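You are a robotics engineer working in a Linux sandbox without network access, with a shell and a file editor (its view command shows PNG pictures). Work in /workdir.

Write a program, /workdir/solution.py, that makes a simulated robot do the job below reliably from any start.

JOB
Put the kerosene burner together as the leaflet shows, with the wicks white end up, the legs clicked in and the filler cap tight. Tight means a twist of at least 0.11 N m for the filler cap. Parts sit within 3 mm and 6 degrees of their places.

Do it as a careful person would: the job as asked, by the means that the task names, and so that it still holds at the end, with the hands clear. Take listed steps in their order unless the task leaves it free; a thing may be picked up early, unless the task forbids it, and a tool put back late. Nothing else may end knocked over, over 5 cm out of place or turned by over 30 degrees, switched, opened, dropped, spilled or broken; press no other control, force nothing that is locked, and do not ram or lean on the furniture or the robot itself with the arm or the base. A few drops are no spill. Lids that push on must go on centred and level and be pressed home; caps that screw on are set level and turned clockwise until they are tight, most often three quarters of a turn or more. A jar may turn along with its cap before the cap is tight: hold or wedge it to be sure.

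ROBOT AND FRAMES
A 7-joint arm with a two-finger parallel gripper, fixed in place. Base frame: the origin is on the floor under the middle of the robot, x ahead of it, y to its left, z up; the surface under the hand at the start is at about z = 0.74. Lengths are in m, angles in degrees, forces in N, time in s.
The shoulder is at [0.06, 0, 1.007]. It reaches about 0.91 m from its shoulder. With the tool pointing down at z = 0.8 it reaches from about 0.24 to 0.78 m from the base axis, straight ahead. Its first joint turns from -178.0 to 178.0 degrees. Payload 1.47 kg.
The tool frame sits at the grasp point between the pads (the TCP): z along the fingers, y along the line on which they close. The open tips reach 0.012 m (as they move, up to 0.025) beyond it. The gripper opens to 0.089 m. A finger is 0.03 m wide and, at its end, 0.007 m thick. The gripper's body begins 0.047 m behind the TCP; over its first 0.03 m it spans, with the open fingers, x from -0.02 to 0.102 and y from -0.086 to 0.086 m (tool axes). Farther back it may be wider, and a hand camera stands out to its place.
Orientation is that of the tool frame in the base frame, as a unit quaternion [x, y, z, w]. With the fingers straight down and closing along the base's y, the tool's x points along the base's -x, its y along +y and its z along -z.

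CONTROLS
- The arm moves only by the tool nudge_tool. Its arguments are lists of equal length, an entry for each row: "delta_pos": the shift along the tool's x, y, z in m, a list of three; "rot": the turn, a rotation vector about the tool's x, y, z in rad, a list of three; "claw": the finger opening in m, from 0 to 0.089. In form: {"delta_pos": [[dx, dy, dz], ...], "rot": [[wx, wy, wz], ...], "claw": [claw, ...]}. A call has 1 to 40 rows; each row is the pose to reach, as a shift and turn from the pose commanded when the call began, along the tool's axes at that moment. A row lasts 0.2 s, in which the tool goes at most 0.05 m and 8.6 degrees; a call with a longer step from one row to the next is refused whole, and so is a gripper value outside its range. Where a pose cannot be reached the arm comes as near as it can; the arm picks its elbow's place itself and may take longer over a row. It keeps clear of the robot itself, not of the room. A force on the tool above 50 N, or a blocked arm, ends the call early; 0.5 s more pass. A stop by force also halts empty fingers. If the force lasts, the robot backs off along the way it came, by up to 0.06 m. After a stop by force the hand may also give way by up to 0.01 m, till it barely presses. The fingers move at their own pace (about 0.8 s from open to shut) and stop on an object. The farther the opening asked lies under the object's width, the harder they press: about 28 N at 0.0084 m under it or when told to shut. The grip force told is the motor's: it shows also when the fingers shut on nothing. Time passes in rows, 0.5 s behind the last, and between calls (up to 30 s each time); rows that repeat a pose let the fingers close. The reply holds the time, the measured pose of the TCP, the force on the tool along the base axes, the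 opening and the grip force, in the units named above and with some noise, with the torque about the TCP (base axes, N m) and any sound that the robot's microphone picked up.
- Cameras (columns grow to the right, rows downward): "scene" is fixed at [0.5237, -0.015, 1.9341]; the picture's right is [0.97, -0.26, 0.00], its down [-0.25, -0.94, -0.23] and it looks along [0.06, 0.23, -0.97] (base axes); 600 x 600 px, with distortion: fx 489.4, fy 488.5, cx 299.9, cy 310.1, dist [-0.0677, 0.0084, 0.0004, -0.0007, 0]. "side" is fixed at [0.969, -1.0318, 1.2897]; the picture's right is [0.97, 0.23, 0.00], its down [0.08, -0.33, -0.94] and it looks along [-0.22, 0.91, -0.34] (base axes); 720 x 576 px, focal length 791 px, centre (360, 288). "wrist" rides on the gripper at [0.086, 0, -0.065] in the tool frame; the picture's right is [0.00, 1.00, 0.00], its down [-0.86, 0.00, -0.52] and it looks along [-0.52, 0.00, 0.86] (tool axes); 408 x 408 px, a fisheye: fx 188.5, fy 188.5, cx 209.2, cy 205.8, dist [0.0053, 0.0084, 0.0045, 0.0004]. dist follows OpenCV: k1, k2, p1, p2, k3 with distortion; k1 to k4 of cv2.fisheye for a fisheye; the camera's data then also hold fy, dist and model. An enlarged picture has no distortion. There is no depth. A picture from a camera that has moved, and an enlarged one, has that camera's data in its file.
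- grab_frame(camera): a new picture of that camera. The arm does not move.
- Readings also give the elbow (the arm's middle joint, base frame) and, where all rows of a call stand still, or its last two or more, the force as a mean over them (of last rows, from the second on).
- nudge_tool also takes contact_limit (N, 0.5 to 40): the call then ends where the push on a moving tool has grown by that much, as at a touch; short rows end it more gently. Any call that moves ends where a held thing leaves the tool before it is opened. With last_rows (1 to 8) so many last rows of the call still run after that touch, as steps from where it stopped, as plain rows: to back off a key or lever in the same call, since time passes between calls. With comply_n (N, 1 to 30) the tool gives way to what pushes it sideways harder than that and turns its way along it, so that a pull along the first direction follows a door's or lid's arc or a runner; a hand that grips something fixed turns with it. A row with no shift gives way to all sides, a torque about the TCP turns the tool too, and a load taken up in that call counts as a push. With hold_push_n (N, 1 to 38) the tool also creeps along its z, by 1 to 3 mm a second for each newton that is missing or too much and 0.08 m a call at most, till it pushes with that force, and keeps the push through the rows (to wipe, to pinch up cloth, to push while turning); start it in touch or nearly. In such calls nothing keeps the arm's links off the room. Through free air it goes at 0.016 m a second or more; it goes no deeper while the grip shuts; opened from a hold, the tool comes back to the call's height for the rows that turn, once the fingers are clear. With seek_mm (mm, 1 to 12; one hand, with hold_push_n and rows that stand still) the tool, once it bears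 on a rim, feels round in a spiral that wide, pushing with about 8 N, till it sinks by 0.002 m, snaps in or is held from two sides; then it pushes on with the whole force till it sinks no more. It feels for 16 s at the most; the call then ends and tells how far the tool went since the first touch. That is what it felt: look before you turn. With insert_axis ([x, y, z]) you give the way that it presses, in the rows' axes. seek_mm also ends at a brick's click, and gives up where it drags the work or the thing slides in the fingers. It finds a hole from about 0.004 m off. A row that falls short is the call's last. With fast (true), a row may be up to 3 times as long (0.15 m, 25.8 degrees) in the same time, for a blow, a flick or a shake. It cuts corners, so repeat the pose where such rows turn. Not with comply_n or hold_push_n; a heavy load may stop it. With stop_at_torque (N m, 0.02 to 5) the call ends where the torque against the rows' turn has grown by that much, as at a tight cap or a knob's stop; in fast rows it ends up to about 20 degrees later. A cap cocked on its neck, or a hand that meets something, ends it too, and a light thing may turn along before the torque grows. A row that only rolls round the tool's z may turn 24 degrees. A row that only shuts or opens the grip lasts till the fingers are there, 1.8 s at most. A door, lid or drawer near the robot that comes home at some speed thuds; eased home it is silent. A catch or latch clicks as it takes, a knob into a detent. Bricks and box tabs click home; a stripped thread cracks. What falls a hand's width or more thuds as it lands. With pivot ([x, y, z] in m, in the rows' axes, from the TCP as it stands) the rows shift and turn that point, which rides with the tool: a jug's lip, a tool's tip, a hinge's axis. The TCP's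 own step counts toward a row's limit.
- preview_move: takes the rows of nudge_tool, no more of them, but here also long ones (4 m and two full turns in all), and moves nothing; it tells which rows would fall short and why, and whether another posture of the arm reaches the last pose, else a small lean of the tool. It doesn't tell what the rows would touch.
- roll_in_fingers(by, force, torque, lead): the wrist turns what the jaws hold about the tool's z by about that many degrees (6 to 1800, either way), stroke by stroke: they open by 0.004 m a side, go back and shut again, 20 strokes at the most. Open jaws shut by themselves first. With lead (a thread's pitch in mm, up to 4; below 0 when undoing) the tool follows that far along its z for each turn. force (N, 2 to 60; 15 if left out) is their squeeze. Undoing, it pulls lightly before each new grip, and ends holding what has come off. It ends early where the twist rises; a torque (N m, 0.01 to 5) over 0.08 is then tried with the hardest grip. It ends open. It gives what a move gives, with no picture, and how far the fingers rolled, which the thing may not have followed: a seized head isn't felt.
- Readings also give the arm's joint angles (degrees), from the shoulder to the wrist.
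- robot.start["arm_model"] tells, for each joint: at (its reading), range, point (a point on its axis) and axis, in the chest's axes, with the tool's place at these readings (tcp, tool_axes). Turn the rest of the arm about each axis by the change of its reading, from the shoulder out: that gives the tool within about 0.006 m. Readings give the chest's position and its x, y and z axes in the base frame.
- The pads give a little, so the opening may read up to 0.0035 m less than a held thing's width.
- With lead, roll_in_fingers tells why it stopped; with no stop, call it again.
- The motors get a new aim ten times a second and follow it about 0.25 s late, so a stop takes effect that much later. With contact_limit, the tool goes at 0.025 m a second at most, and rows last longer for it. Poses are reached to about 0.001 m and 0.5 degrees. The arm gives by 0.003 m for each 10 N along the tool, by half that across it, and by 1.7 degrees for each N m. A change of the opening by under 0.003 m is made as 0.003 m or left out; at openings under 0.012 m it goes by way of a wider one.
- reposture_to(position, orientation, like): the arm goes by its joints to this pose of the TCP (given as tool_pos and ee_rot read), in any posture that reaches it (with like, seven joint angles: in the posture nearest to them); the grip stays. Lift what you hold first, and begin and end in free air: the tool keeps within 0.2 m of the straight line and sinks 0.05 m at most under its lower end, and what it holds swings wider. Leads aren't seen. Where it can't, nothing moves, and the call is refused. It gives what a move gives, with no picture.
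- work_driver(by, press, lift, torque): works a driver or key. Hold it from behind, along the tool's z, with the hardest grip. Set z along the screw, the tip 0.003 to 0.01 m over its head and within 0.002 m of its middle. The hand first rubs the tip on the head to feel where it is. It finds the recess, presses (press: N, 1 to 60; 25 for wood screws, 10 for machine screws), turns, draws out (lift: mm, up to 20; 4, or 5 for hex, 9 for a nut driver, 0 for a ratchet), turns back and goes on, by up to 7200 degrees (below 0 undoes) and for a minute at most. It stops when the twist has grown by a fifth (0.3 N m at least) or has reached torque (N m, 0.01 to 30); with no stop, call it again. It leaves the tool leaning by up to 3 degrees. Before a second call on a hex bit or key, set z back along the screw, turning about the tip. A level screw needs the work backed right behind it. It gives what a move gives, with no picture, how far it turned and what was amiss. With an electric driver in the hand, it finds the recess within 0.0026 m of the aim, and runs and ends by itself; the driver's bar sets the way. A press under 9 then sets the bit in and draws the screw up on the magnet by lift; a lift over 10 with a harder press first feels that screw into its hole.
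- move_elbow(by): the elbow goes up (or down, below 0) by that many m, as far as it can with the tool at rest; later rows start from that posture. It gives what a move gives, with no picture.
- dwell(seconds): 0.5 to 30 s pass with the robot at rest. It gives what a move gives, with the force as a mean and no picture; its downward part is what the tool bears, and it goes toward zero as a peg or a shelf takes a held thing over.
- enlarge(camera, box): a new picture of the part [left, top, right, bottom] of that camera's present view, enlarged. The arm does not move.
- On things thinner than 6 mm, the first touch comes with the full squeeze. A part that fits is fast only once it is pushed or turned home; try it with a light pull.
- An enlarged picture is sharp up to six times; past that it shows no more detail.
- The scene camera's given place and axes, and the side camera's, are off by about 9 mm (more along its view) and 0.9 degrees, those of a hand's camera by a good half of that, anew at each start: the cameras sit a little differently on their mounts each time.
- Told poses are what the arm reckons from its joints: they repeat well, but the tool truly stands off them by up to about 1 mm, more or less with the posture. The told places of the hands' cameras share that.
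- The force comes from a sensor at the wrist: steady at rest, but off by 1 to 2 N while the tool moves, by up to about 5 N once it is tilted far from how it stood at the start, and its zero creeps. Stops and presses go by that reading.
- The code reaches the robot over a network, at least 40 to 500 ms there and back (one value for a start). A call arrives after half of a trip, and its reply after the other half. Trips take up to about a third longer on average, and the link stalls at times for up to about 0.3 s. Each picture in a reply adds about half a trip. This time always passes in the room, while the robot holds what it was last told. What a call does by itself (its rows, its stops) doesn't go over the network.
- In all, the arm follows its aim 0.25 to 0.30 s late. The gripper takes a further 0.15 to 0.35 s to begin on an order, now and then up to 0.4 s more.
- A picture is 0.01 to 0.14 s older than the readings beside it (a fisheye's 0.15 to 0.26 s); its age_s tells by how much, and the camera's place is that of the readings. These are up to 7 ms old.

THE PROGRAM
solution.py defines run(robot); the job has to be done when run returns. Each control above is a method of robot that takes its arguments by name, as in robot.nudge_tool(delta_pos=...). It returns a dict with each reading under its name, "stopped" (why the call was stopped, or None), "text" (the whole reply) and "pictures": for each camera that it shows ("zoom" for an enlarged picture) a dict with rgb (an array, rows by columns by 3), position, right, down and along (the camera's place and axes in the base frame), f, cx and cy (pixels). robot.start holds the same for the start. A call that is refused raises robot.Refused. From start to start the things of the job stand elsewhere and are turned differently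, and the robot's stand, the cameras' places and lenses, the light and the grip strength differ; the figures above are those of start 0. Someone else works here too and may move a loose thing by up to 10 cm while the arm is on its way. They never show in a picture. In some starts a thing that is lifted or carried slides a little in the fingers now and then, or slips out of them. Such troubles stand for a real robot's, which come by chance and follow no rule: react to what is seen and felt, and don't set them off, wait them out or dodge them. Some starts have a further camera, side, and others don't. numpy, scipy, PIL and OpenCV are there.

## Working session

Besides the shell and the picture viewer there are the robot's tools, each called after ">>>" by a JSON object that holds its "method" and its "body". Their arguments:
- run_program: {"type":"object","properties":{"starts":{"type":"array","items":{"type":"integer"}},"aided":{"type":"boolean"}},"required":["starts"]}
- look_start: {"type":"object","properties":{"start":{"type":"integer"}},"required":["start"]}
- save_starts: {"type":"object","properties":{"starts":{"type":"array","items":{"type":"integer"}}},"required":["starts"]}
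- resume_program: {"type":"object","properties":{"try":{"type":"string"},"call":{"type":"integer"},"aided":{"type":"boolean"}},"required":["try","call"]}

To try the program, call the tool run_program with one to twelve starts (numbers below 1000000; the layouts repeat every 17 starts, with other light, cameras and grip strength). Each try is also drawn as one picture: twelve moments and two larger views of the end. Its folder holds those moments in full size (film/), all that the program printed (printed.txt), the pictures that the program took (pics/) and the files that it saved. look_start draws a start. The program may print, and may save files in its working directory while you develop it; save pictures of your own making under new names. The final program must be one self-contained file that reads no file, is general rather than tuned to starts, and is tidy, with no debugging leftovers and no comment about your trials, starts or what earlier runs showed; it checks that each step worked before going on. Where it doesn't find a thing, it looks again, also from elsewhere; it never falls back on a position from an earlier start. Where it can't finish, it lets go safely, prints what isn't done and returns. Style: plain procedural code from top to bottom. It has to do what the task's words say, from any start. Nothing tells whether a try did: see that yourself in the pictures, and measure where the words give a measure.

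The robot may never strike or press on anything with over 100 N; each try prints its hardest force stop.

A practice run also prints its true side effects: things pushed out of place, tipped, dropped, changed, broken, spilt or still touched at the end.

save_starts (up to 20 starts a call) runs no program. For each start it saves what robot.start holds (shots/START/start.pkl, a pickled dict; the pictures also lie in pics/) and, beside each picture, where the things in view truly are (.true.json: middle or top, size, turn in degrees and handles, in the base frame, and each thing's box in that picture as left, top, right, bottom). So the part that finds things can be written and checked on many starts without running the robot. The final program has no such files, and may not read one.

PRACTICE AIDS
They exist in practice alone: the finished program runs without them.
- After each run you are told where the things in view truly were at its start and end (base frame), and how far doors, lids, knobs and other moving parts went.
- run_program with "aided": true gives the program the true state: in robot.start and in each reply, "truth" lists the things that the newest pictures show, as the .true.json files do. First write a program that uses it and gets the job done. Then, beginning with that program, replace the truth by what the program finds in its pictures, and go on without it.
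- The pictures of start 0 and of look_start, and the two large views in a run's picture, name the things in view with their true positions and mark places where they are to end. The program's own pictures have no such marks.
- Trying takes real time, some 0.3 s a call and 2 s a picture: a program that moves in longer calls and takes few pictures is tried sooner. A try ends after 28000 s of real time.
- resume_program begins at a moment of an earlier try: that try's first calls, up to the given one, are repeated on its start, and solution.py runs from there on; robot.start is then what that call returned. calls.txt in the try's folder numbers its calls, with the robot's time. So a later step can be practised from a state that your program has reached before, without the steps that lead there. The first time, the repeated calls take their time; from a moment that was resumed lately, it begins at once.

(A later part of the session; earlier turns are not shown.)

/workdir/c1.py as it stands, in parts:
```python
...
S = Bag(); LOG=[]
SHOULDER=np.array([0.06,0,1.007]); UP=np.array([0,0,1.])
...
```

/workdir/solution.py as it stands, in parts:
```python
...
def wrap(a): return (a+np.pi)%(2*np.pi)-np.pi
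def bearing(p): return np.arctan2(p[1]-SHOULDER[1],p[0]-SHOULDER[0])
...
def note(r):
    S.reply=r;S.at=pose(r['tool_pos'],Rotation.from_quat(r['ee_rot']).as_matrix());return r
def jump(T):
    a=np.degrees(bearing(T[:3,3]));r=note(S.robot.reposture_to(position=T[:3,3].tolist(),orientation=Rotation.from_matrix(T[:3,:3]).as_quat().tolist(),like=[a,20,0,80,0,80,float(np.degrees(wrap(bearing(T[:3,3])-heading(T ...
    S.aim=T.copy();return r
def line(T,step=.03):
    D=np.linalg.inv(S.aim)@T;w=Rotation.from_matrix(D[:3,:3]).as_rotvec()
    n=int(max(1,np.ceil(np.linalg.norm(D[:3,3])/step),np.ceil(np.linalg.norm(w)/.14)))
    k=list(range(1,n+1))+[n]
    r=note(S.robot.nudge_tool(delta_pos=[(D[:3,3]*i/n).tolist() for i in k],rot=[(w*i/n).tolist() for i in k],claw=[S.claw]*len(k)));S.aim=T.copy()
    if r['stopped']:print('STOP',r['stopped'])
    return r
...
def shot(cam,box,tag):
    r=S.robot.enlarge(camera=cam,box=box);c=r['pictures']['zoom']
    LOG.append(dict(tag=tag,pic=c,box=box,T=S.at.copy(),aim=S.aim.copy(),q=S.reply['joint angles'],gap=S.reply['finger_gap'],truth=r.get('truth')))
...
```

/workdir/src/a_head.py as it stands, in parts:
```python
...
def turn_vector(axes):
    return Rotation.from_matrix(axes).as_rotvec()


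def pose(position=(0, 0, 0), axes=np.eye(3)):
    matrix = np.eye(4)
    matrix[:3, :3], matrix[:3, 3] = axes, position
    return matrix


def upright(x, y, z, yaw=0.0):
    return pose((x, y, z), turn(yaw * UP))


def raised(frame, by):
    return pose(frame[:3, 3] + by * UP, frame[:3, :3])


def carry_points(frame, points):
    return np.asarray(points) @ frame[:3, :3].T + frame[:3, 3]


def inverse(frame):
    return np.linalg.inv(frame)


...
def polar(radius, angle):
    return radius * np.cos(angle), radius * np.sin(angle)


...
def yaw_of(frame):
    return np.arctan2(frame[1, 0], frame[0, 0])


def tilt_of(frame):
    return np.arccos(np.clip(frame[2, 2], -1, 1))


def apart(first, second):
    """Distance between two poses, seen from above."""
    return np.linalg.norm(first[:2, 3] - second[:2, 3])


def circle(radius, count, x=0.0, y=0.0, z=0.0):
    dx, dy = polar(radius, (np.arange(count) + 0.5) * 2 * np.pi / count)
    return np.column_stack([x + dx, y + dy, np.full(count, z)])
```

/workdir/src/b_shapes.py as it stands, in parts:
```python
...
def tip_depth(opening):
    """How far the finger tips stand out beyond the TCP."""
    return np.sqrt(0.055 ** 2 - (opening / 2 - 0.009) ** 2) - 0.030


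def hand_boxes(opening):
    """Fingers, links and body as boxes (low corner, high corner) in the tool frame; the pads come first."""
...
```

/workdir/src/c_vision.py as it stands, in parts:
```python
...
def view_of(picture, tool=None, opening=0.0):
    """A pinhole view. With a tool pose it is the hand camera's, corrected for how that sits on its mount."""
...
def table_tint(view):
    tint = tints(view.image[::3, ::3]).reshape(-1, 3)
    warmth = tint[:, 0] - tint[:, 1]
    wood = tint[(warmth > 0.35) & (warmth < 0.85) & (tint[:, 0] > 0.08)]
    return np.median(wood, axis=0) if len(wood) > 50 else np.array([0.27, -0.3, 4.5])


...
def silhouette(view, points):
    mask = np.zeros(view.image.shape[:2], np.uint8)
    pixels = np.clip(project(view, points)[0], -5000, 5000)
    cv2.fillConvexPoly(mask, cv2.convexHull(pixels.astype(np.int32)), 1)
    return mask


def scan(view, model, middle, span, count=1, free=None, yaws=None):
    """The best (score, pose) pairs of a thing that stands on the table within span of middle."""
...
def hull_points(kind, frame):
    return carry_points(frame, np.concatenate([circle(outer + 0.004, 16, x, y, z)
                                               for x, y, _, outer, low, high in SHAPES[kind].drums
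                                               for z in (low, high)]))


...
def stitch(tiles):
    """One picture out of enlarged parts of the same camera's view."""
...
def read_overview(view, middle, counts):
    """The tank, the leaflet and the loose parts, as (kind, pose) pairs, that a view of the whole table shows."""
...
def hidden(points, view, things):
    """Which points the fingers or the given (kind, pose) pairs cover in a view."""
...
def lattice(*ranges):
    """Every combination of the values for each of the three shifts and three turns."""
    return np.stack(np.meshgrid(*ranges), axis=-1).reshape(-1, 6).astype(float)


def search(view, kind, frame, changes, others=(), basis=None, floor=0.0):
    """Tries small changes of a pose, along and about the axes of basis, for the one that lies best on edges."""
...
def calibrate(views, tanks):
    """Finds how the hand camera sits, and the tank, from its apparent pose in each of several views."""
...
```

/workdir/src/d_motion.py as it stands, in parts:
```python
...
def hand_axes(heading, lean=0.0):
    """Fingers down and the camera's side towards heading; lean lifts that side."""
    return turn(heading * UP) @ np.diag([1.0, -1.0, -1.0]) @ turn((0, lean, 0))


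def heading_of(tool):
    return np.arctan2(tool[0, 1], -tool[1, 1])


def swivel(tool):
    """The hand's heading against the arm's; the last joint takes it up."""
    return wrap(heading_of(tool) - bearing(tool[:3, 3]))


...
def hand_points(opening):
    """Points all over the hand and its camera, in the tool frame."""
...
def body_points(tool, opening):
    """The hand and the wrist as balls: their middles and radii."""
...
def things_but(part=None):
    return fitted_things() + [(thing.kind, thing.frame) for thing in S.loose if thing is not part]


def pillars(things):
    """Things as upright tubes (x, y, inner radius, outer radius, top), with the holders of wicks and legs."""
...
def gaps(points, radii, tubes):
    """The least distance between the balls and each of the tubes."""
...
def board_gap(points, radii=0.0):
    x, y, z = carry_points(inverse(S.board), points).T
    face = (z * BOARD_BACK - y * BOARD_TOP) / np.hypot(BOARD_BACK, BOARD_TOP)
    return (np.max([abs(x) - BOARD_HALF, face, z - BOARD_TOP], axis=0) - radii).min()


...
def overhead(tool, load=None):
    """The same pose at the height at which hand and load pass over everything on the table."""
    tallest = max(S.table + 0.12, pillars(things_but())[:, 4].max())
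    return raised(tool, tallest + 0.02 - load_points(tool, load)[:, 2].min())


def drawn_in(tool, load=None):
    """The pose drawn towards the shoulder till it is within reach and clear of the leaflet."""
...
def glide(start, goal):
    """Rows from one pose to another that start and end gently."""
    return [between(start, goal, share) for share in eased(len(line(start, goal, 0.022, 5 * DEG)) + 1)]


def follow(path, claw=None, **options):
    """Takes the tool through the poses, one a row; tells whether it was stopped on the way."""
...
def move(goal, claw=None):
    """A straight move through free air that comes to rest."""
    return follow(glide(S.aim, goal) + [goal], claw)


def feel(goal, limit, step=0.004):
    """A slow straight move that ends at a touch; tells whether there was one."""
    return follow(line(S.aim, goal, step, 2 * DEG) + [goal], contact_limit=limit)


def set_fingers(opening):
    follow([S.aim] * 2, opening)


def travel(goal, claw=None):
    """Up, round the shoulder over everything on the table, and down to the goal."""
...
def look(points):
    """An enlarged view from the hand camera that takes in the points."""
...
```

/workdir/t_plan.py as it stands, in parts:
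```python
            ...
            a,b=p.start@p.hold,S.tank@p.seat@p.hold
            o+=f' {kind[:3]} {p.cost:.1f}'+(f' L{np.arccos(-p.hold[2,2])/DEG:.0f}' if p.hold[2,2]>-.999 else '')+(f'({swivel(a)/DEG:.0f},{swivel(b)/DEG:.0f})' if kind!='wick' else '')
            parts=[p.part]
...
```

View /workdir/v/a.png

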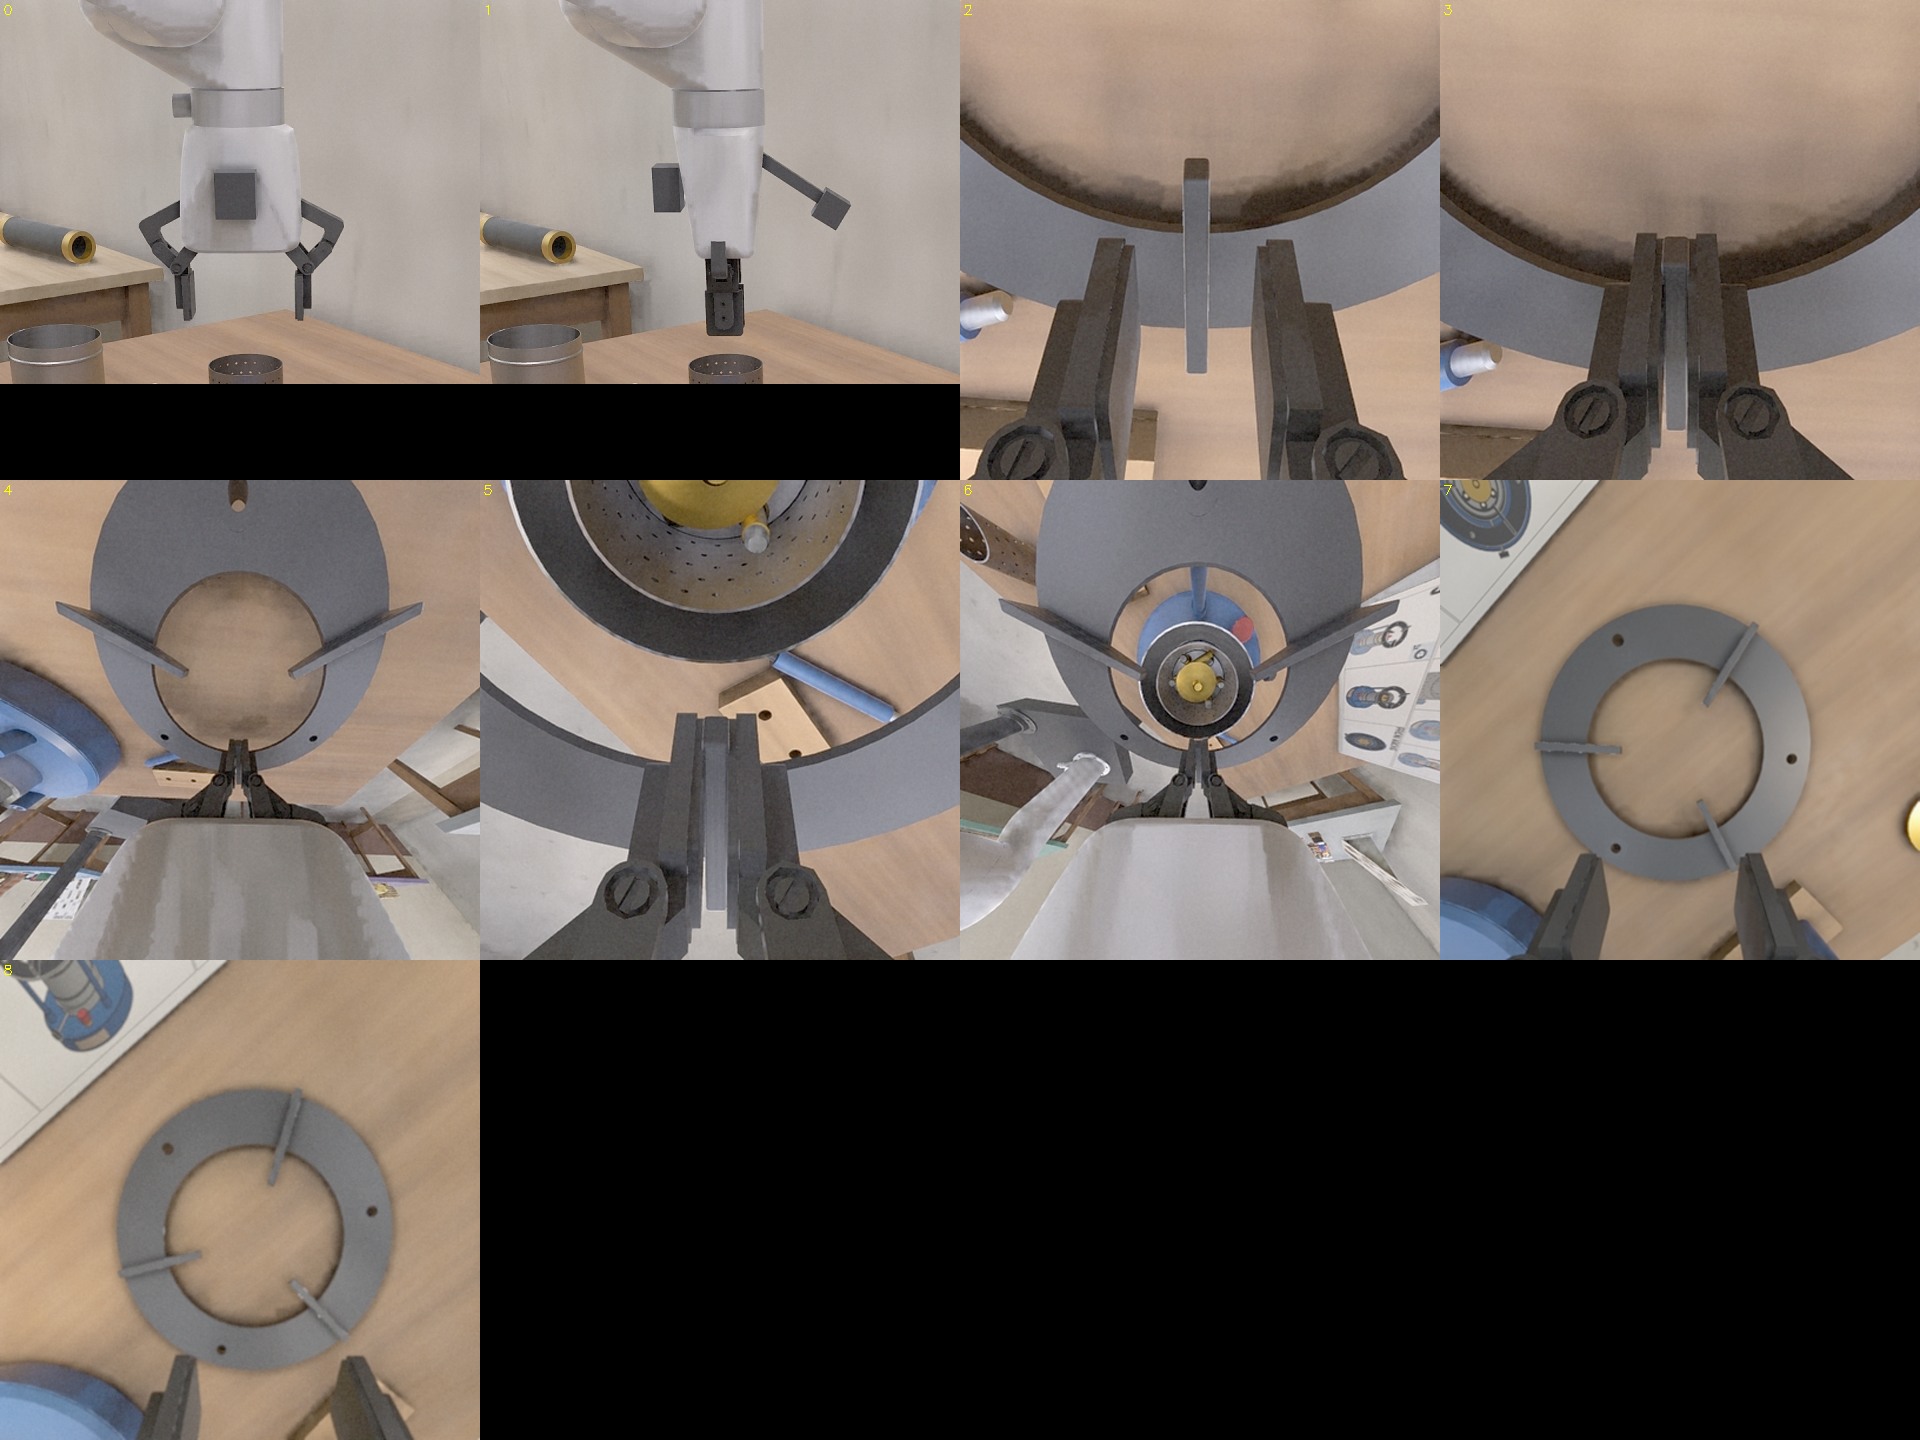

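```bash
cd /workdir && cat > src/e_plan.py <<'E'


# ---------------------------------------------------------------- choosing a grip
# width: what the fingers read on the part; depth: how far below its top the finger tips go;
# wide, release: how much wider they open to take it and to let it go; wall: radius at which a wall is pinched;
# entry, seat: the height of its foot over the tank's as it meets its place, and when it is home

def handling(width, depth, wide, release, entry, seat, wall=0.0):
    return Bag(width=width, depth=depth, wide=wide, release=release, entry=entry, seat=seat, wall=wall)


HANDLING = {
    'cap': handling(0.0304, 0.011, 0.016, 0.009, 0.078, 0.0715),
    'wick': handling(0.012, 0.021, 0.014, 0.008, 0.090, 0.066),
    'inner': handling(0.048, 0.025, 0.018, 0.010, 0.097, 0.090),
    'outer': handling(0.0052, 0.022, 0.017, 0.008, 0.090, 0.084, wall=0.0447),
    'spreader': handling(0.014, 0.011, 0.018, 0.010, 0.160, 0.154),
    'jacket': handling(0.0044, 0.0125, 0.018, 0.009, 0.084, 0.078, wall=0.0575),
    'leg': handling(0.0148, 0.040, 0.016, 0.011, 0.075, 0.062),
    'ring': handling(0.006, 0.018, 0.016, 0.011, 0.197, 0.1853),
}
SPINS = np.arange(0, 360, 7.5) * DEG


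def hold_at(cost, point, heading, lean, width, shift=0.0):
    """A hold whose finger tips' edge runs through a point of the part, shift behind the middle of that edge."""
    axes = hand_axes(heading, lean)
    return Bag(cost=cost, width=width, tool=pose(point + axes @ (shift, 0, -tip_depth(width)), axes))


def ring_holds(cost, lean):
    """By a fin, or else across the plate between two fins."""
    grip, corner, found = HANDLING['ring'], 0.0155 * np.sin(lean), []
    for radius, extra in ((0.058, 0), (0.07, 1.5)):
        point = np.array([*polar(radius, FINS[0]), SHAPES['ring'].height - grip.depth + corner])
        found += [hold_at(cost + extra + other, point, FINS[0] + side, lean, grip.width)
                  for side, other in ((np.pi, 0), (0, 0.5))]
    fins = pillars([('ring', pose())])[1:]
    for angle in FINS[0] + np.arange(20, 101, 10) * DEG:
        for side in (90 * DEG, -90 * DEG):
            hold = hold_at(cost + 2, np.array([*polar(0.0924, angle), 0.002 + corner]), angle + side, lean, 0.039)
            points = carry_points(hold.tool, hand_points(0.039 + grip.wide))
            if gaps(points, np.zeros(len(points)), fins).min() > 0.004:
                found.append(hold)
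    return found


@lru_cache
def holds(kind):
    """The ways to hold a part, with the tool's pose in the part's frame, cheapest first."""
    grip, found = HANDLING[kind], []
    height = SHAPES[kind].height - grip.depth
    for lean in np.arange(0, 56, 5) * DEG:
        cost, shift = lean / (10 * DEG), grip.depth * np.sin(lean) / 2
        if kind == 'ring':
            found += ring_holds(cost, lean)
        elif grip.wall:
            corner = 0.0155 * np.sin(lean) * (kind == 'jacket')
            found += [hold_at(cost + 400 * corner, np.array([0, side, height + corner]), 0, lean, grip.width)
                      for side in (grip.wall, -grip.wall)]
        else:
            shift = min(0.013, lean * 0.03) if kind in ('cap', 'spreader') else shift
            found.append(hold_at(cost, height * UP, 0, lean, grip.width, shift))
    return sorted(found, key=lambda hold: hold.cost)


def spun(kind, frame):
    """The poses that are the same as this one to a part."""
    return [frame @ upright(0, 0, 0, spin) for spin in (np.radians([0, 120, 240]) if kind == 'ring' else SPINS)]


def reach_cost(tools):
    """How awkward the poses are for the arm."""
    slack, twist = min(map(spare, tools)), max(abs(swivel(tool)) for tool in tools)
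    if slack < LEAST_SPARE or twist > 160 * DEG:
        return np.inf
    return (twist / (120 * DEG)) ** 2 + max(0, 0.025 - slack) / 0.012


def crowding_cost(tool, opening, tubes):
    """How near the hand comes to other things; over 30 where it would touch one."""
    points, radii = body_points(tool, opening)
    if (points[:, 2] - radii).min() < S.table + 0.001:
        return np.inf
    gap = np.append(gaps(points, radii, tubes), board_gap(points, radii) - 0.015)
    return (np.maximum(0, 1 - gap / 0.012) ** 2).sum() * 4 + 30 * (gap.min() < 0)


def best_spin(kind, frame, hold, opening, things, lift, bound=np.inf):
    """The cheapest (cost, pose of the part) for the hand to be at a part with this hold, and to lift it."""
    options = [(reach_cost([part @ hold, raised(part @ hold, lift)]), part) for part in spun(kind, frame)]
    tubes, best = pillars(things), (np.inf, None)
    for cost, part in sorted(options, key=lambda pair: pair[0]):
        if cost >= min(bound, best[0]):
            break
        eye = Bag(frame=raised(part @ hold, 0.03) @ S.camera, tool=None)
        cost += crowding_cost(part @ hold, opening, tubes)
        cost += 2 * hidden(carry_points(part, circle(SHAPES[kind].radius, 6, z=0.02)), eye, things).mean()
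        if cost < best[0]:
            best = cost, part
    return best


def plan_seat(kind, seat, hold, width, bound=np.inf):
    """The cheapest (cost, seat turned about its axis) for a part that is held in this way."""
    tool = S.tank @ seat @ hold
    lift = overhead(tool, (kind, inverse(hold)))[2, 3] - tool[2, 3]
    cost, end = best_spin(kind, S.tank @ seat, hold, width + HANDLING[kind].release, things_but(), lift, bound)
    return cost, seat if end is None else inverse(S.tank) @ end


def plan(parts, seat):
    """The cheapest way to take one of the parts and to set it on its seat."""
    best, kind = Bag(cost=np.inf), parts[0].kind
    for hold in holds(kind):
        if hold.cost >= best.cost:
            break
        putting = None
        for part in parts:
            taking, start = best_spin(kind, part.frame, hold.tool, hold.width + HANDLING[kind].wide,
                                      things_but(part), 0.05, best.cost - hold.cost - (putting or 0))
            if start is not None and putting is None:
                putting, end = plan_seat(kind, seat, hold.tool, hold.width, best.cost - hold.cost - taking)
            if start is not None and hold.cost + taking + putting < best.cost:
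                best = Bag(cost=hold.cost + taking + putting, part=part, hold=hold, start=start, seat=end)
    return best


def seats():
    """The parts and their poses on the tank, in the leaflet's order."""
    sockets = sorted(SOCKETS, key=lambda xy: -np.linalg.norm(carry_points(S.tank, (*xy, 0)) - SHOULDER))
    places = ([('cap', NECK)] + [('wick', hole) for hole in HOLES]
              + [(kind, (0, 0)) for kind in ('inner', 'outer', 'spreader', 'jacket')]
              + [('leg', socket) for socket in sockets] + [('ring', (0, 0))])
    return [(kind, upright(*place, HANDLING[kind].seat)) for kind, place in places]
E
python3 - <<'E'
s=open('/workdir/src/e_plan.py').read()
s=s.replace("""        putting = None
        for part in parts:
            taking, start = best_spin(kind, part.frame, hold.tool, hold.width + HANDLING[kind].wide,
                                      things_but(part), 0.05, best.cost - hold.cost - (putting or 0))
            if start is not None and putting is None:
                putting, end = plan_seat(kind, seat, hold.tool, hold.width, best.cost - hold.cost - taking)
            if start is not None and hold.cost + taking + putting < best.cost:
                best = Bag(cost=hold.cost + taking + putting, part=part, hold=hold, start=start, seat=end)
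""","""        taking, start, part = min(((*best_spin(kind, part.frame, hold.tool, hold.width + HANDLING[kind].wide,
                                               things_but(part), 0.05, best.cost - hold.cost), part)
                                   for part in parts), key=lambda option: option[0])
        if hold.cost + taking < best.cost:
            putting, end = plan_seat(kind, seat, hold.tool, hold.width, best.cost - hold.cost - taking)
            if hold.cost + taking + putting < best.cost:
                best = Bag(cost=hold.cost + taking + putting, part=part, hold=hold, start=start, seat=end)
""")
open('/workdir/src/e_plan.py','w').write(s)
s=open('/workdir/t_plan.py').read()
s=s.replace("p.hold","p.hold.tool").replace("o+=f' {kind[:3]} {p.cost:.1f}'","o+=f' {kind[:3]}{\"P\"*(p.hold.width==.039)} {p.cost:.1f}'")
s=s.replace("""            o+=f' {kind[:3]}{"P"*(p.hold.width==.039)} {p.cost:.1f}'""","""            if kind!='wick' and kind!='leg':o+=' '+kind[:3]+'P'*(p.hold.width==.039)+f' {p.cost:.1f}'""")
open('/workdir/t_plan.py','w').write(s)
E
python3 t_plan.py 0 1 2 3 4 5 6 7 8 9 10 11 12 13 14 15 16
```

```text
0: cap 0.5(-0,35) inn 0.0(-2,-2) out 3.8(-73,2) spr 4.0 L30(-3,-2) jac 4.7(-29,-4) rin 2.3 L20(30,31) 33s
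1: cap 1.5 L10(2,-37) inn 0.0(3,-1) out 3.4(-0,1) spr 1.0(-2,-1) jac 4.7(-39,-3) rin 0.3(-54,-35) 32s
2: cap 0.4(-0,-33) inn 0.0(3,4) out 3.4(3,-1) spr 4.3 L30(-2,4) jac 4.6(1,-2) rinP 4.3 L20(39,49) 28s
3: cap 0.4(-9,17) inn 0.0(-1,-3) out 3.4(1,1) spr 4.6 L35(1,-3) jac 6.0(80,-1) rin 3.2 L30(47,14) 27s
4: cap 0.4(-3,9) inn 0.0(2,-3) out 5.1 L15(-26,2) spr 1.0(15,-3) jac 4.6(-10,3) rin 0.1(29,5) 25s
5: cap 1.9(-37,22) inn 0.0(-2,1) out 3.4(3,-2) spr 2.6 L10(-0,1) jac 5.8(80,3) rin 1.1 L10(37,18) 24s
6: cap 0.8 L5(1,6) inn 0.0(-1,2) out 3.4(-1,-2) spr 3.2 L20(-4,2) jac 4.6(1,-3) rin 1.8 L15(38,-56) 28s
7: cap 0.4(3,-3) inn 0.0(2,-1) out 3.4(-13,3) spr 1.0(0,-1) jac 4.6(-2,-0) rin 0.3(32,56) 26s
8: cap 0.9(3,34) inn 0.0(-3,3) out 3.4(1,-2) spr 3.0 L15(3,3) jac 4.6(1,2) rin 1.1 L10(33,29) 24s
9: cap 0.9(5,47) inn 0.0(2,1) out 3.4(-3,-4) spr 5.1 L40(12,1) jac 4.6(-0,-1) rin 2.2 L15(49,43) 24s
10: cap 0.4(-3,-25) inn 0.0(-2,3) out 3.4(-3,-1) spr 3.0 L15(1,3) jac 4.6(-2,20) rin 3.6 L30(-45,-55) 22s
11: cap 0.4(-21,-26) inn 0.0(1,-2) out 3.4(1,2) spr 2.9 L10(-1,-2) jac 4.7(-25,-4) rinP 3.1(81,8) 23s
12: cap 0.5(-0,51) inn 0.0(-2,-3) out 3.4(2,0) spr 5.7 L45(28,-3) jac 4.6(-0,3) rinP 4.2 L20(-33,49) 26s
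13: cap 0.4(-14,9) inn 0.0(0,-2) out 3.4(-2,1) spr 4.0 L30(-1,-2) jac 7.5 L15(16,0) rinP 4.7 L25(46,-13) 27s
14: cap 0.5(-16,41) inn 0.0(-3,4) out 5.0 L15(16,-0) spr 6.1 L45(2,4) jac 4.6(20,-2) rinP 5.6 L35(38,16) 24s
15: cap 0.9 L5(2,23) inn 0.0(-2,-1) out 3.4(2,2) spr 4.6 L35(2,-1) jac 4.7(27,1) rinP 3.7 L15(-46,-13) 23s
16: cap 0.5(22,42) inn 0.0(-2,-3) out 3.4(2,-0) spr 5.4 L40(15,-3) jac 4.7(33,-2) rin 2.6 L25(20,38) 22s
```

```bash
cd /workdir && python3 - <<'E'
s=open('/workdir/src/e_plan.py').read()
old=s[s.index('def plan(parts, seat):'):s.index('def seats():')]
new='''def plan(part, seat):
    """The cheapest way to take a part and to set it on its seat, or None."""
    best, least, kind = None, 30, part.kind
    for hold in holds(kind):
        if hold.cost >= least:
            break
        taking, start = best_spin(kind, part.frame, hold.tool, hold.width + HANDLING[kind].wide,
                                  things_but(part), 0.05, least - hold.cost)
        if hold.cost + taking < least:
            putting, end = plan_seat(kind, seat, hold.tool, hold.width, least - hold.cost - taking)
            if hold.cost + taking + putting < least:
                best, least = Bag(hold=hold, start=start, seat=end), hold.cost + taking + putting
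    return best


'''
open('/workdir/src/e_plan.py','w').write(s.replace(old,new))
E
cat > src/f_find.py <<'E'


# ---------------------------------------------------------------- finding things

SURE = 0.48  # the share of a thing's edges that must agree with a picture


def table_middle():
    camera = S.robot.start['pictures']['scene']
    return camera['position'] + camera['along'] * (TABLE_HEIGHT - camera['position'][2]) / camera['along'][2]


def park(side):
    """Takes the arm out of the scene camera's view, to the easier (0) or the other (1) side of the table."""
    if S.tank is not None:
        move(drawn_in(max(S.aim, overhead(S.aim), key=lambda tool: tool[2, 3])))
    middle = bearing(table_middle())
    angles = sorted([middle + 80 * DEG, middle - 80 * DEG], key=abs)
    for angle in angles[side:] + angles[:side] + [middle]:
        if jump(pose((*(SHOULDER[:2] + polar(0.32, angle)), TABLE_HEIGHT + 0.36), hand_axes(angle))):
            return


def missing():
    """How many parts of each kind are not on the burner yet."""
    return {kind: count - [other for other, _ in S.fitted].count(kind) for kind, count in COUNTS.items()}


def survey(side=0):
    """Takes the rough places of the tank, the leaflet and the loose parts from the scene camera."""
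    park(side)
    size = len(S.robot.start['pictures']['scene']['rgb'])
    tile = size // 2 + 10
    tiles = [S.robot.enlarge(camera='scene', box=[x, y, x + tile, y + tile])['pictures']['zoom']
             for x in (0, size - tile) for y in (0, size - tile)]
    view = view_of(stitch(tiles))
    tank, board, things = read_overview(view, table_middle(), missing())
    if tank is None:
        return False
    S.tank, S.board = S.scene_error @ tank, S.scene_error @ board
    S.loose = [Bag(kind=kind, frame=S.scene_error @ frame) for kind, frame in things]
    say('survey', [(t.kind, t.frame[:2, 3].round(3).tolist()) for t in S.loose], 'tank', S.tank[:2, 3].round(3))  #DBG
    return True


def around(middle, radius, height=0.0):
    return np.concatenate([circle(radius, 12, *middle[:2], S.table + z) for z in (0, height)])


def learn_camera():
    """Looks at the tank from several sides to find both it and the hand camera exactly."""
    rough, views, tanks = S.tank, [], []
    for spin, lean, height in ((0, 0, 0.21), (0, 30, 0.2), (-90, 0, 0.16), (-150, -20, 0.19), (-30, 0, 0.15),
                               (60, -25, 0.19), (110, 0, 0.16)):
        axes = hand_axes(bearing(S.tank[:3, 3]) + spin * DEG, lean * DEG)
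        goal = drawn_in(pose((*(S.tank[:2, 3] - 0.02 * axes[:2, 0]), S.table + height), axes))
        if not views:
            jump(goal)
        travel(goal, OPEN)
        view = look(around(S.tank[:3, 3], 0.125 if views else 0.17, 0.06))
        S.hand_tint = table_tint(view)[:2] if S.hand_tint is None else S.hand_tint
        yaws = yaw_of(rough) + np.arange(-9, 10, 3) * DEG
        frame = scan(view, SHAPES['tank'], S.tank[:3, 3], 0.04 if views else 0.11, yaws=yaws)[0][1]
        frame, support = fit(view, 'tank', frame, freedom=(0.01, 0.01, 0.01, 0.02, 0.02, 0.2), reach=0.005)
        record('cal', view, [('tank', frame)], support)  #DBG
        if support > 0.3:
            views.append(view)
            tanks.append(frame)
            S.tank = upright(*frame[:2, 3], S.table, yaw_of(frame))
    if len(views) < 4:
        return False
    mount, tank, supports = calibrate(views, tanks)
    say('mount', (mount[:3, 3] * 1e3).round(1), tank[:3, 3].round(4), np.round(supports, 2))  #DBG
    if np.median(supports) < SURE:
        return False
    S.mount, S.tank, S.table = mount, tank, tank[2, 3]
    S.scene_error = pose((*(tank - rough)[:2, 3], 0))
    for frame in [S.board] + [thing.frame for thing in S.loose]:
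        frame[:3, 3] += (tank - rough)[:3, 3]
    return True


def floor_of(kind):
    """The height under which a standing part is hidden in its holder."""
    return S.table + HOLDER_TOP if SHAPES[kind].foot else 0.0


def open_ground(view):
    """The pixels that show neither the fingers, nor the tank, nor the leaflet."""
    free = 1 - silhouette(view, hull_points('tank', S.tank))
    for low, high in hand_boxes(view.opening)[:-1]:
        corners = np.stack(np.meshgrid(*zip(low, high)), axis=-1).reshape(-1, 3)
        free &= 1 - silhouette(view, carry_points(view.tool, corners))
    return free


def find_standing(view, kind, middle, span, count):
    """Up to count poses at which a hand camera's view shows a part of this kind standing on the table."""
    others = [(other, frame) for other, frame in things_but() if other != kind or frame[2, 3] > S.table + 0.03]
    found = []
    for score, frame in scan(view, SHAPES[kind], middle, span, count + 2, open_ground(view)):
        if score > 0.35 * SHAPES[kind].enough and apart(frame, S.tank) > 0.11 + SHAPES[kind].radius:
            frame = search(view, kind, frame, NEARBY, others, floor=floor_of(kind))
            found.append(fit(view, kind, frame, others, floor=floor_of(kind)))
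    say('  find', kind, [round(support, 2) for _, support in found], quiet=True)  #DBG
    frames = []
    for frame, support in sorted(found, key=lambda pair: -pair[1]):
        if support > SURE and all(apart(frame, other) > 0.025 for other in frames):
            frames.append(upright(*frame[:2, 3], S.table + SHAPES[kind].foot, yaw_of(frame)))
    return frames[:count]


def look_around(part):
    """Renews the places of the loose parts near this one; gives those of its own kind that were seen."""
    middle = part.frame[:3, 3]
    view = look(around(middle, 0.11 + SHAPES[part.kind].radius / 2, SHAPES[part.kind].height))
    seen = []
    for kind, count in missing().items():
        old = [thing for thing in S.loose if thing.kind == kind]
        if any(apart(thing.frame, part.frame) < 0.22 for thing in old):
            centre = middle if kind == part.kind else np.mean([thing.frame[:3, 3] for thing in old], axis=0)
            new = [Bag(kind=kind, frame=frame) for frame in find_standing(view, kind, centre, 0.15, count)]
            kept = [thing for thing in old if all(apart(thing.frame, other.frame) > 0.02 for other in new)]
            S.loose = [thing for thing in S.loose if thing.kind != kind] + (new + kept)[:count]
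            seen += new
    record('wide ' + part.kind, view, [(thing.kind, thing.frame) for thing in seen])  #DBG
    return [thing for thing in seen if thing.kind == part.kind]


def look_closely(part):
    """Measures a loose part from just above; tells whether it is still there."""
    view = look(hull_points(part.kind, part.frame))
    floor = floor_of(part.kind)
    frame = search(view, part.kind, part.frame, NEARBY / 2, things_but(part), floor=floor)
    frame, support = fit(view, part.kind, frame, things_but(part), floor=floor)
    record('near ' + part.kind, view, [(part.kind, frame)], support, (frame - part.frame)[:3, 3] * 1e3)  #DBG
    if support > 0.4:
        part.frame = upright(*frame[:2, 3], part.frame[2, 3], yaw_of(frame))
    return support > 0.3


def find_tank(view, others=()):
    """Renews the tank's place from a view; tells whether the view shows it."""
    others = [*things_but()[1:], *others]
    options = [fit(view, 'tank', S.tank, others, (0.002, 0.002, 0.0003, 0.001, 0.001, 0.02))]
    if options[0][1] < 0.55:
        changes = lattice(*[np.arange(-9, 9.1, 1) / 1000] * 2, 0, 0, 0, np.arange(-6, 6.1, 1.5) * DEG)
        options.append(fit(view, 'tank', search(view, 'tank', S.tank, changes, others), others))
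    if max(support for _, support in options) < 0.35:
        yaws = yaw_of(S.tank) + np.arange(-45, 46, 3) * DEG
        frame = scan(view, SHAPES['tank'], S.tank[:3, 3], 0.12, yaws=yaws)[0][1]
        options.append(fit(view, 'tank', frame, others, reach=0.004))
    frame, support = max(options, key=lambda pair: pair[1] - 0.1 * (apart(pair[0], S.tank) > 0.002))
    S.note = f'tank {support:.2f} {((frame - S.tank)[:2, 3] * 1e3).round(1)} {wrap(yaw_of(frame) - yaw_of(S.tank)) / DEG:.1f}'  #DBG
    if support > 0.35:
        S.tank = upright(*frame[:2, 3], S.table, yaw_of(frame))
    return support > 0.35


def measure_load(view):
    """Renews how the part sits in the fingers; gives the share of its edges that agree."""
    kind, grip = S.load
    frame = S.at @ grip
    pads = carry_points(S.at, (tip_depth(view.opening) - 0.008) * UP)
    basis = upright(*pads, heading_of(S.at))
    others = things_but()
    freedom = (0.0007, 0.0004, 0.003, 0.006, 0.02, 0.02 if kind == 'ring' else 1e-4)
    options = [fit(view, kind, frame, others, freedom, basis=basis)]
    changes = lattice(np.arange(-1.5, 1.6, 0.75) / 1000, 0, np.arange(-14, 3, 0.8) / 1000,
                      0, np.arange(-8, 8.1, 0.8) * DEG, 0)
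    options.append(fit(view, kind, search(view, kind, frame, changes, others, basis), others, freedom, basis=basis))
    best, support = options[int(options[1][1] > options[0][1] + 0.08)]
    change = inverse(basis) @ best @ inverse(frame) @ basis  #DBG
    S.note += f' load {options[0][1]:.2f}/{options[1][1]:.2f} {(change[:3, 3] * 1e3).round(1)} {(turn_vector(change[:3, :3]) / DEG).round(1)}'  #DBG
    if support > 0.3:
        S.load = kind, inverse(S.at) @ best
    return support
E
cat > src/g_steps.py <<'E'


# ---------------------------------------------------------------- taking and setting down

def holding(width):
    return abs(S.reply['finger_gap'] - width) < max(0.0025, 0.15 * width)


def nearest_loose(kind, to):
    return min((thing for thing in S.loose if thing.kind == kind), default=None,
               key=lambda thing: np.linalg.norm(thing.frame[:2, 3] - to[:2]))


def hover(tool, part):
    """The pose with the finger tips a little above the part."""
    lowest = carry_points(tool, hand_points(0.03))[:, 2].min()
    return raised(tool, part.frame[2, 3] + SHAPES[part.kind].height + 0.012 - lowest)


def grasp(part, way):
    """Looks closely at a loose part, grips it and lifts it out; tells whether it is in the fingers."""
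    kind, hold = part.kind, way.hold
    spin = inverse(part.frame) @ way.start
    wide = hold.width + HANDLING[kind].wide
    if travel(hover(way.start @ hold.tool, part), min(OPEN, wide + 0.012)) or not look_closely(part):
        return False
    tool = part.frame @ spin @ hold.tool
    move(hover(tool, part), wide)
    if feel(tool, 4) and S.at[2, 3] > tool[2, 3] + 0.003:
        say('touched', kind, (S.at[2, 3] - tool[2, 3]) * 1e3)  #DBG
        move(hover(tool, part))
        return False
    before = S.at
    set_fingers(0)
    if not holding(hold.width):
        say('bad gap', kind, S.reply['finger_gap'])  #DBG
        set_fingers(wide)
        move(hover(tool, part))
        return False
    grip = inverse(before) @ part.frame @ spin
    grip[1, 3] = inverse(hold.tool)[1, 3]
    S.load = kind, grip
    S.loose = [thing for thing in S.loose if thing is not part]
    say('gripped', kind, S.reply['finger_gap'], S.reply['finger_force'], f'lean {np.arccos(-hold.tool[2, 2]) / DEG:.0f}')  #DBG
    follow(line(S.aim, raised(S.aim, 0.02), 0.005) + glide(raised(S.aim, 0.02), raised(S.aim, 0.05)))
    return True


def take(kind, seat):
    """Finds a part of this kind and lifts it; gives the way in which it is held."""
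    place = SHOULDER
    for attempt in range(8):
        part = nearest_loose(kind, place)
        way = part and plan(part, seat)
        if way:
            above = drawn_in(overhead(way.start @ way.hold.tool))
            travel(above, OPEN)
            jump(above)
            seen = look_around(part)
            if seen:
                expected, part = part, min(seen, key=lambda thing: apart(thing.frame, part.frame))
                place, way = part.frame[:3, 3], plan(part, seat)
                if apart(part.frame, expected.frame) > 0.03:
                    say('moved', kind, apart(part.frame, expected.frame))  #DBG
                    continue
                if way and grasp(part, way):
                    return way
                if way:
                    continue
        say('lost', kind, part is not None, way is not None)  #DBG
        survey(attempt % 2)
    raise RuntimeError(f'could not take the {NAMES[kind]}')


def tool_for(seat, height):
    """The tool pose that holds the load upright over its seat, with its foot at this height over the tank's."""
    return raised(S.tank @ seat, height - seat[2, 3]) @ inverse(S.load[1])


def foot_height():
    return (S.at @ S.load[1])[2, 3] - S.table


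def sight(seat, wide):
    """Measures the tank and the load in one view."""
    kind = S.load[0]
    load = S.at @ S.load[1]
    points = hull_points(kind, load)
    if wide:
        points = np.concatenate([points, around(S.tank[:3, 3], 0.115, 0.06)])
    else:
        points = np.concatenate([points, around(S.tank[:3, 3], 0.065, 0.09)[12:],
                                 around((S.tank @ seat)[:3, 3], 0.025, HANDLING[kind].entry)[12:]])
    view = look(points)
    found = find_tank(view, [(kind, load)])
    support = measure_load(view)
    record(('high ' if wide else 'low ') + kind, view, [(kind, S.at @ S.load[1]), ('tank', S.tank)], S.note)  #DBG
    return found, support


def insert(seat, width):
    """Carries the load over the tank and lowers it on to its seat; tells whether it is home."""
    kind = S.load[0]
    grip = HANDLING[kind]
    travel(drawn_in(overhead(tool_for(seat, grip.entry), S.load), S.load))
    if not holding(width):
        return False
    sight(seat, True)
    move(tool_for(seat, grip.entry + 0.012))
    for attempt in range(7):
        if not holding(width):
            return False
        sight(seat, False)
        offset = pose((*polar(0.002 * (attempt > 1), attempt * 72 * DEG), 0))
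        move(offset @ tool_for(seat, grip.entry + 0.004))
        touched = feel(offset @ tool_for(seat, grip.seat - 0.005), 6, 0.0025)
        short = foot_height() - grip.seat
        say('insert', kind, touched, f'short {short * 1e3:.1f}', S.reply['wrist_force'], S.reply['finger_gap'])  #DBG
        if touched and short < (grip.entry - grip.seat) / 2:
            return True
        move(tool_for(seat, grip.entry + 0.012))
    raise RuntimeError(f'the {NAMES[kind]} does not go on to its place')


def let_go(kind, width):
    set_fingers(width + HANDLING[kind].release)
    S.load = None


def on_seat(kind, seat):
    """Rises from a part that was let go and looks whether it sits on its seat."""
    follow(line(S.aim, raised(S.aim, 0.02), 0.006))
    move(hover(S.aim, Bag(kind=kind, frame=S.tank @ seat)))
    follow([S.aim] * 2, min(OPEN, S.claw + 0.03))
    frame = S.tank @ seat
    view = look(hull_points(kind, frame))
    found, support = fit(view, kind, frame, things_but(), (0.001, 0.001, 0.002, 0.02, 0.02, 0.01),
                         floor=S.table + HANDLING[kind].entry if SHAPES[kind].foot else 0.0)
    record('seat ' + kind, view, [(kind, found)], support, (found - frame)[:3, 3] * 1e3, tilt_of(found) / DEG)  #DBG
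    return True


# ---------------------------------------------------------------- the cap and the legs

def twist():
    return float(S.reply['torque'][2])


def tighten_cap(seat):
    """Turns the cap clockwise, a quarter turn at a time, until it resists."""
    grip, stroke, lead = HANDLING['cap'], 90 * DEG, 0.003
    opening = grip.width + grip.release
    tubes = pillars(things_but())
    options = []
    for hold in holds('cap')[:6]:
        for part in spun('cap', S.tank @ seat):
            tools = [part @ upright(0, 0, -0.005, -share * stroke) @ hold.tool for share in (0, 0.5, 1)]
            cost = hold.cost + reach_cost(tools + [raised(tool, 0.035) for tool in tools])
            if cost < 4:
                options.append((cost + max(crowding_cost(tool, opening, tubes) for tool in tools), part, hold))
    _, start, hold = min(options, key=lambda option: option[0])

    def at(angle, sunk):
        return start @ upright(0, 0, -sunk, -angle) @ hold.tool

    move(raised(S.aim, 0.025))
    travel(raised(at(0, 0), 0.025), opening)
    feel(at(0, 0), 4)
    sunk = 0.0
    for count in range(14):
        rest = twist()
        set_fingers(0)
        if not holding(grip.width):
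            return False
        sinks = np.linspace(0, lead / 4, 24)[1:]
        stopped = follow([at(sink / lead * 2 * np.pi, min(sunk + sink, 0.0056)) for sink in sinks], stop_at_torque=0.16)
        say('stroke', count, stopped, f'{wrap(heading_of(at(0, 0)) - heading_of(S.at)) / DEG:.0f}', round(twist() - rest, 2), S.reply['wrist_force'], S.reply['torque'], sound())  #DBG
        done = wrap(heading_of(at(0, 0)) - heading_of(S.aim))
        sunk = min(sunk + lead * done / (2 * np.pi), 0.0056)
        if stopped:
            for _ in range(3):  #DBG
                note(S.robot.dwell(seconds=0.5))  #DBG
                say('   twist', round(twist() - rest, 3), S.reply['torque'], f'{wrap(heading_of(at(0, 0)) - heading_of(S.at)) / DEG:.1f}', sound())  #DBG
                if twist() - rest > 0.15:  #DBG
                    break  #DBG
                done += 3 * DEG  #DBG
                follow([at(done, sunk)] * 2)  #DBG
            set_fingers(opening)
            return True
        set_fingers(opening)
        follow([at(angle, sunk) for angle in np.linspace(done, 0, 13)[1:]] + [at(0, sunk)])
    return False


def sound():
    return [row for row in S.reply['text'].split('\n') if row.startswith('heard')]


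def click_leg(seat):
    """Pushes the leg that stands in its socket home."""
    for limit in (10, 16, 22, 28, 34):
        feel(raised(S.aim, -0.03), limit, 0.002)
        say('push', limit, f'short {(foot_height() - HANDLING["leg"].seat) * 1e3:.1f}', S.reply['wrist_force'], sound())  #DBG
        if any('click' in row for row in sound()):
            break
    return True


# ---------------------------------------------------------------- the job

def put_on(kind, seat):
    for _ in range(4):
        way = take(kind, seat)
        if not insert(way.seat, way.hold.width):
            say('DROPPED', kind, S.reply['finger_gap'], sound())  #DBG
            S.load = None
            survey()
            continue
        if kind == 'leg':
            click_leg(seat)
        let_go(kind, way.hold.width)
        if kind == 'cap':
            if not tighten_cap(seat):
                raise RuntimeError('the filler cap does not get tight')
            seat = upright(*NECK, 0.066)
        if on_seat(kind, seat):
            S.fitted.append((kind, seat))
            return
    raise RuntimeError(f'could not put the {NAMES[kind]} on')


def run(robot):
    vars(S).update(robot=robot, mount=np.eye(4), scene_error=np.eye(4), table=TABLE_HEIGHT, hand_tint=None,
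                   tank=None, board=None, loose=[], fitted=[], load=None, claw=OPEN)
    note(robot.start)
    S.aim = S.at.copy()
    S.camera = inverse(S.at) @ view_of(robot.start['pictures']['wrist']).told
    try:
        if not any(survey(attempt % 2) and learn_camera() for attempt in range(3)):
            raise RuntimeError('could not find the kerosene tank')
        for kind, seat in seats():
            put_on(kind, seat)
    except RuntimeError as trouble:
        print('Not done:', trouble)
    except Exception:  #DBG
        import traceback  #DBG
        print(traceback.format_exc()[-1200:])  #DBG
    park(0)
    finish_log()  #DBG
E
cat > src/z_debug.py <<'E'


LOG, LINES = [], []
np.set_printoptions(precision=3, suppress=True, linewidth=200)


def say(*words, quiet=False):
    text = ' '.join(f'{w:.2f}' if isinstance(w, float) else str(w.round(1)) if isinstance(w, np.ndarray) and abs(w).max() > 1.5 else str(w) for w in words)
    LINES.append(f"[{S.reply.get('time_s', 0):.0f}] {text}" if hasattr(S, 'reply') else text)


def keep_shot(reply):
    S.shot = reply


def record(tag, view, items, *words):
    pic = dict(S.shot['pictures']['zoom'])
    pic['rgb'] = cv2.imencode('.png', pic['rgb'])[1]
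    LOG.append(dict(tag=tag, pic=pic, tool=view.tool, gap=view.opening, items=items, mount=S.mount, table=S.table, tint=S.hand_tint,
                    tank=S.tank, board=S.board, fitted=list(S.fitted), loose=[(t.kind, t.frame) for t in S.loose], load=S.load,
                    truth=S.shot.get('truth'), aim=S.aim, q=S.reply['joint angles'], time=S.reply['time_s']))
    say(f'#{len(LOG) - 1}', tag, *words)


def finish_log():
    pickle.dump(LOG, open('log.pkl', 'wb'))
    open('log.txt', 'w').write('\n'.join(LINES) + '\n')
    print('fitted', len(S.fitted), 'time', S.reply['time_s'])
E
cat > build.py <<'E'
import glob,sys,re
final='final' in sys.argv
files=[f for f in sorted(glob.glob('/workdir/src/*.py')) if not(final and 'z_debug' in f)]
text=''.join(open(f).read() for f in files)
if final:text=''.join(l for l in text.splitlines(True) if '#DBG' not in l)
compile(text,'solution.py','exec');open('/workdir/solution.py','w').write(text);print(len(text.splitlines()),'lines')
E
python3 build.py && python3 -m pyflakes solution.py 2>/dev/null | head
```

```text
1406 lines
```

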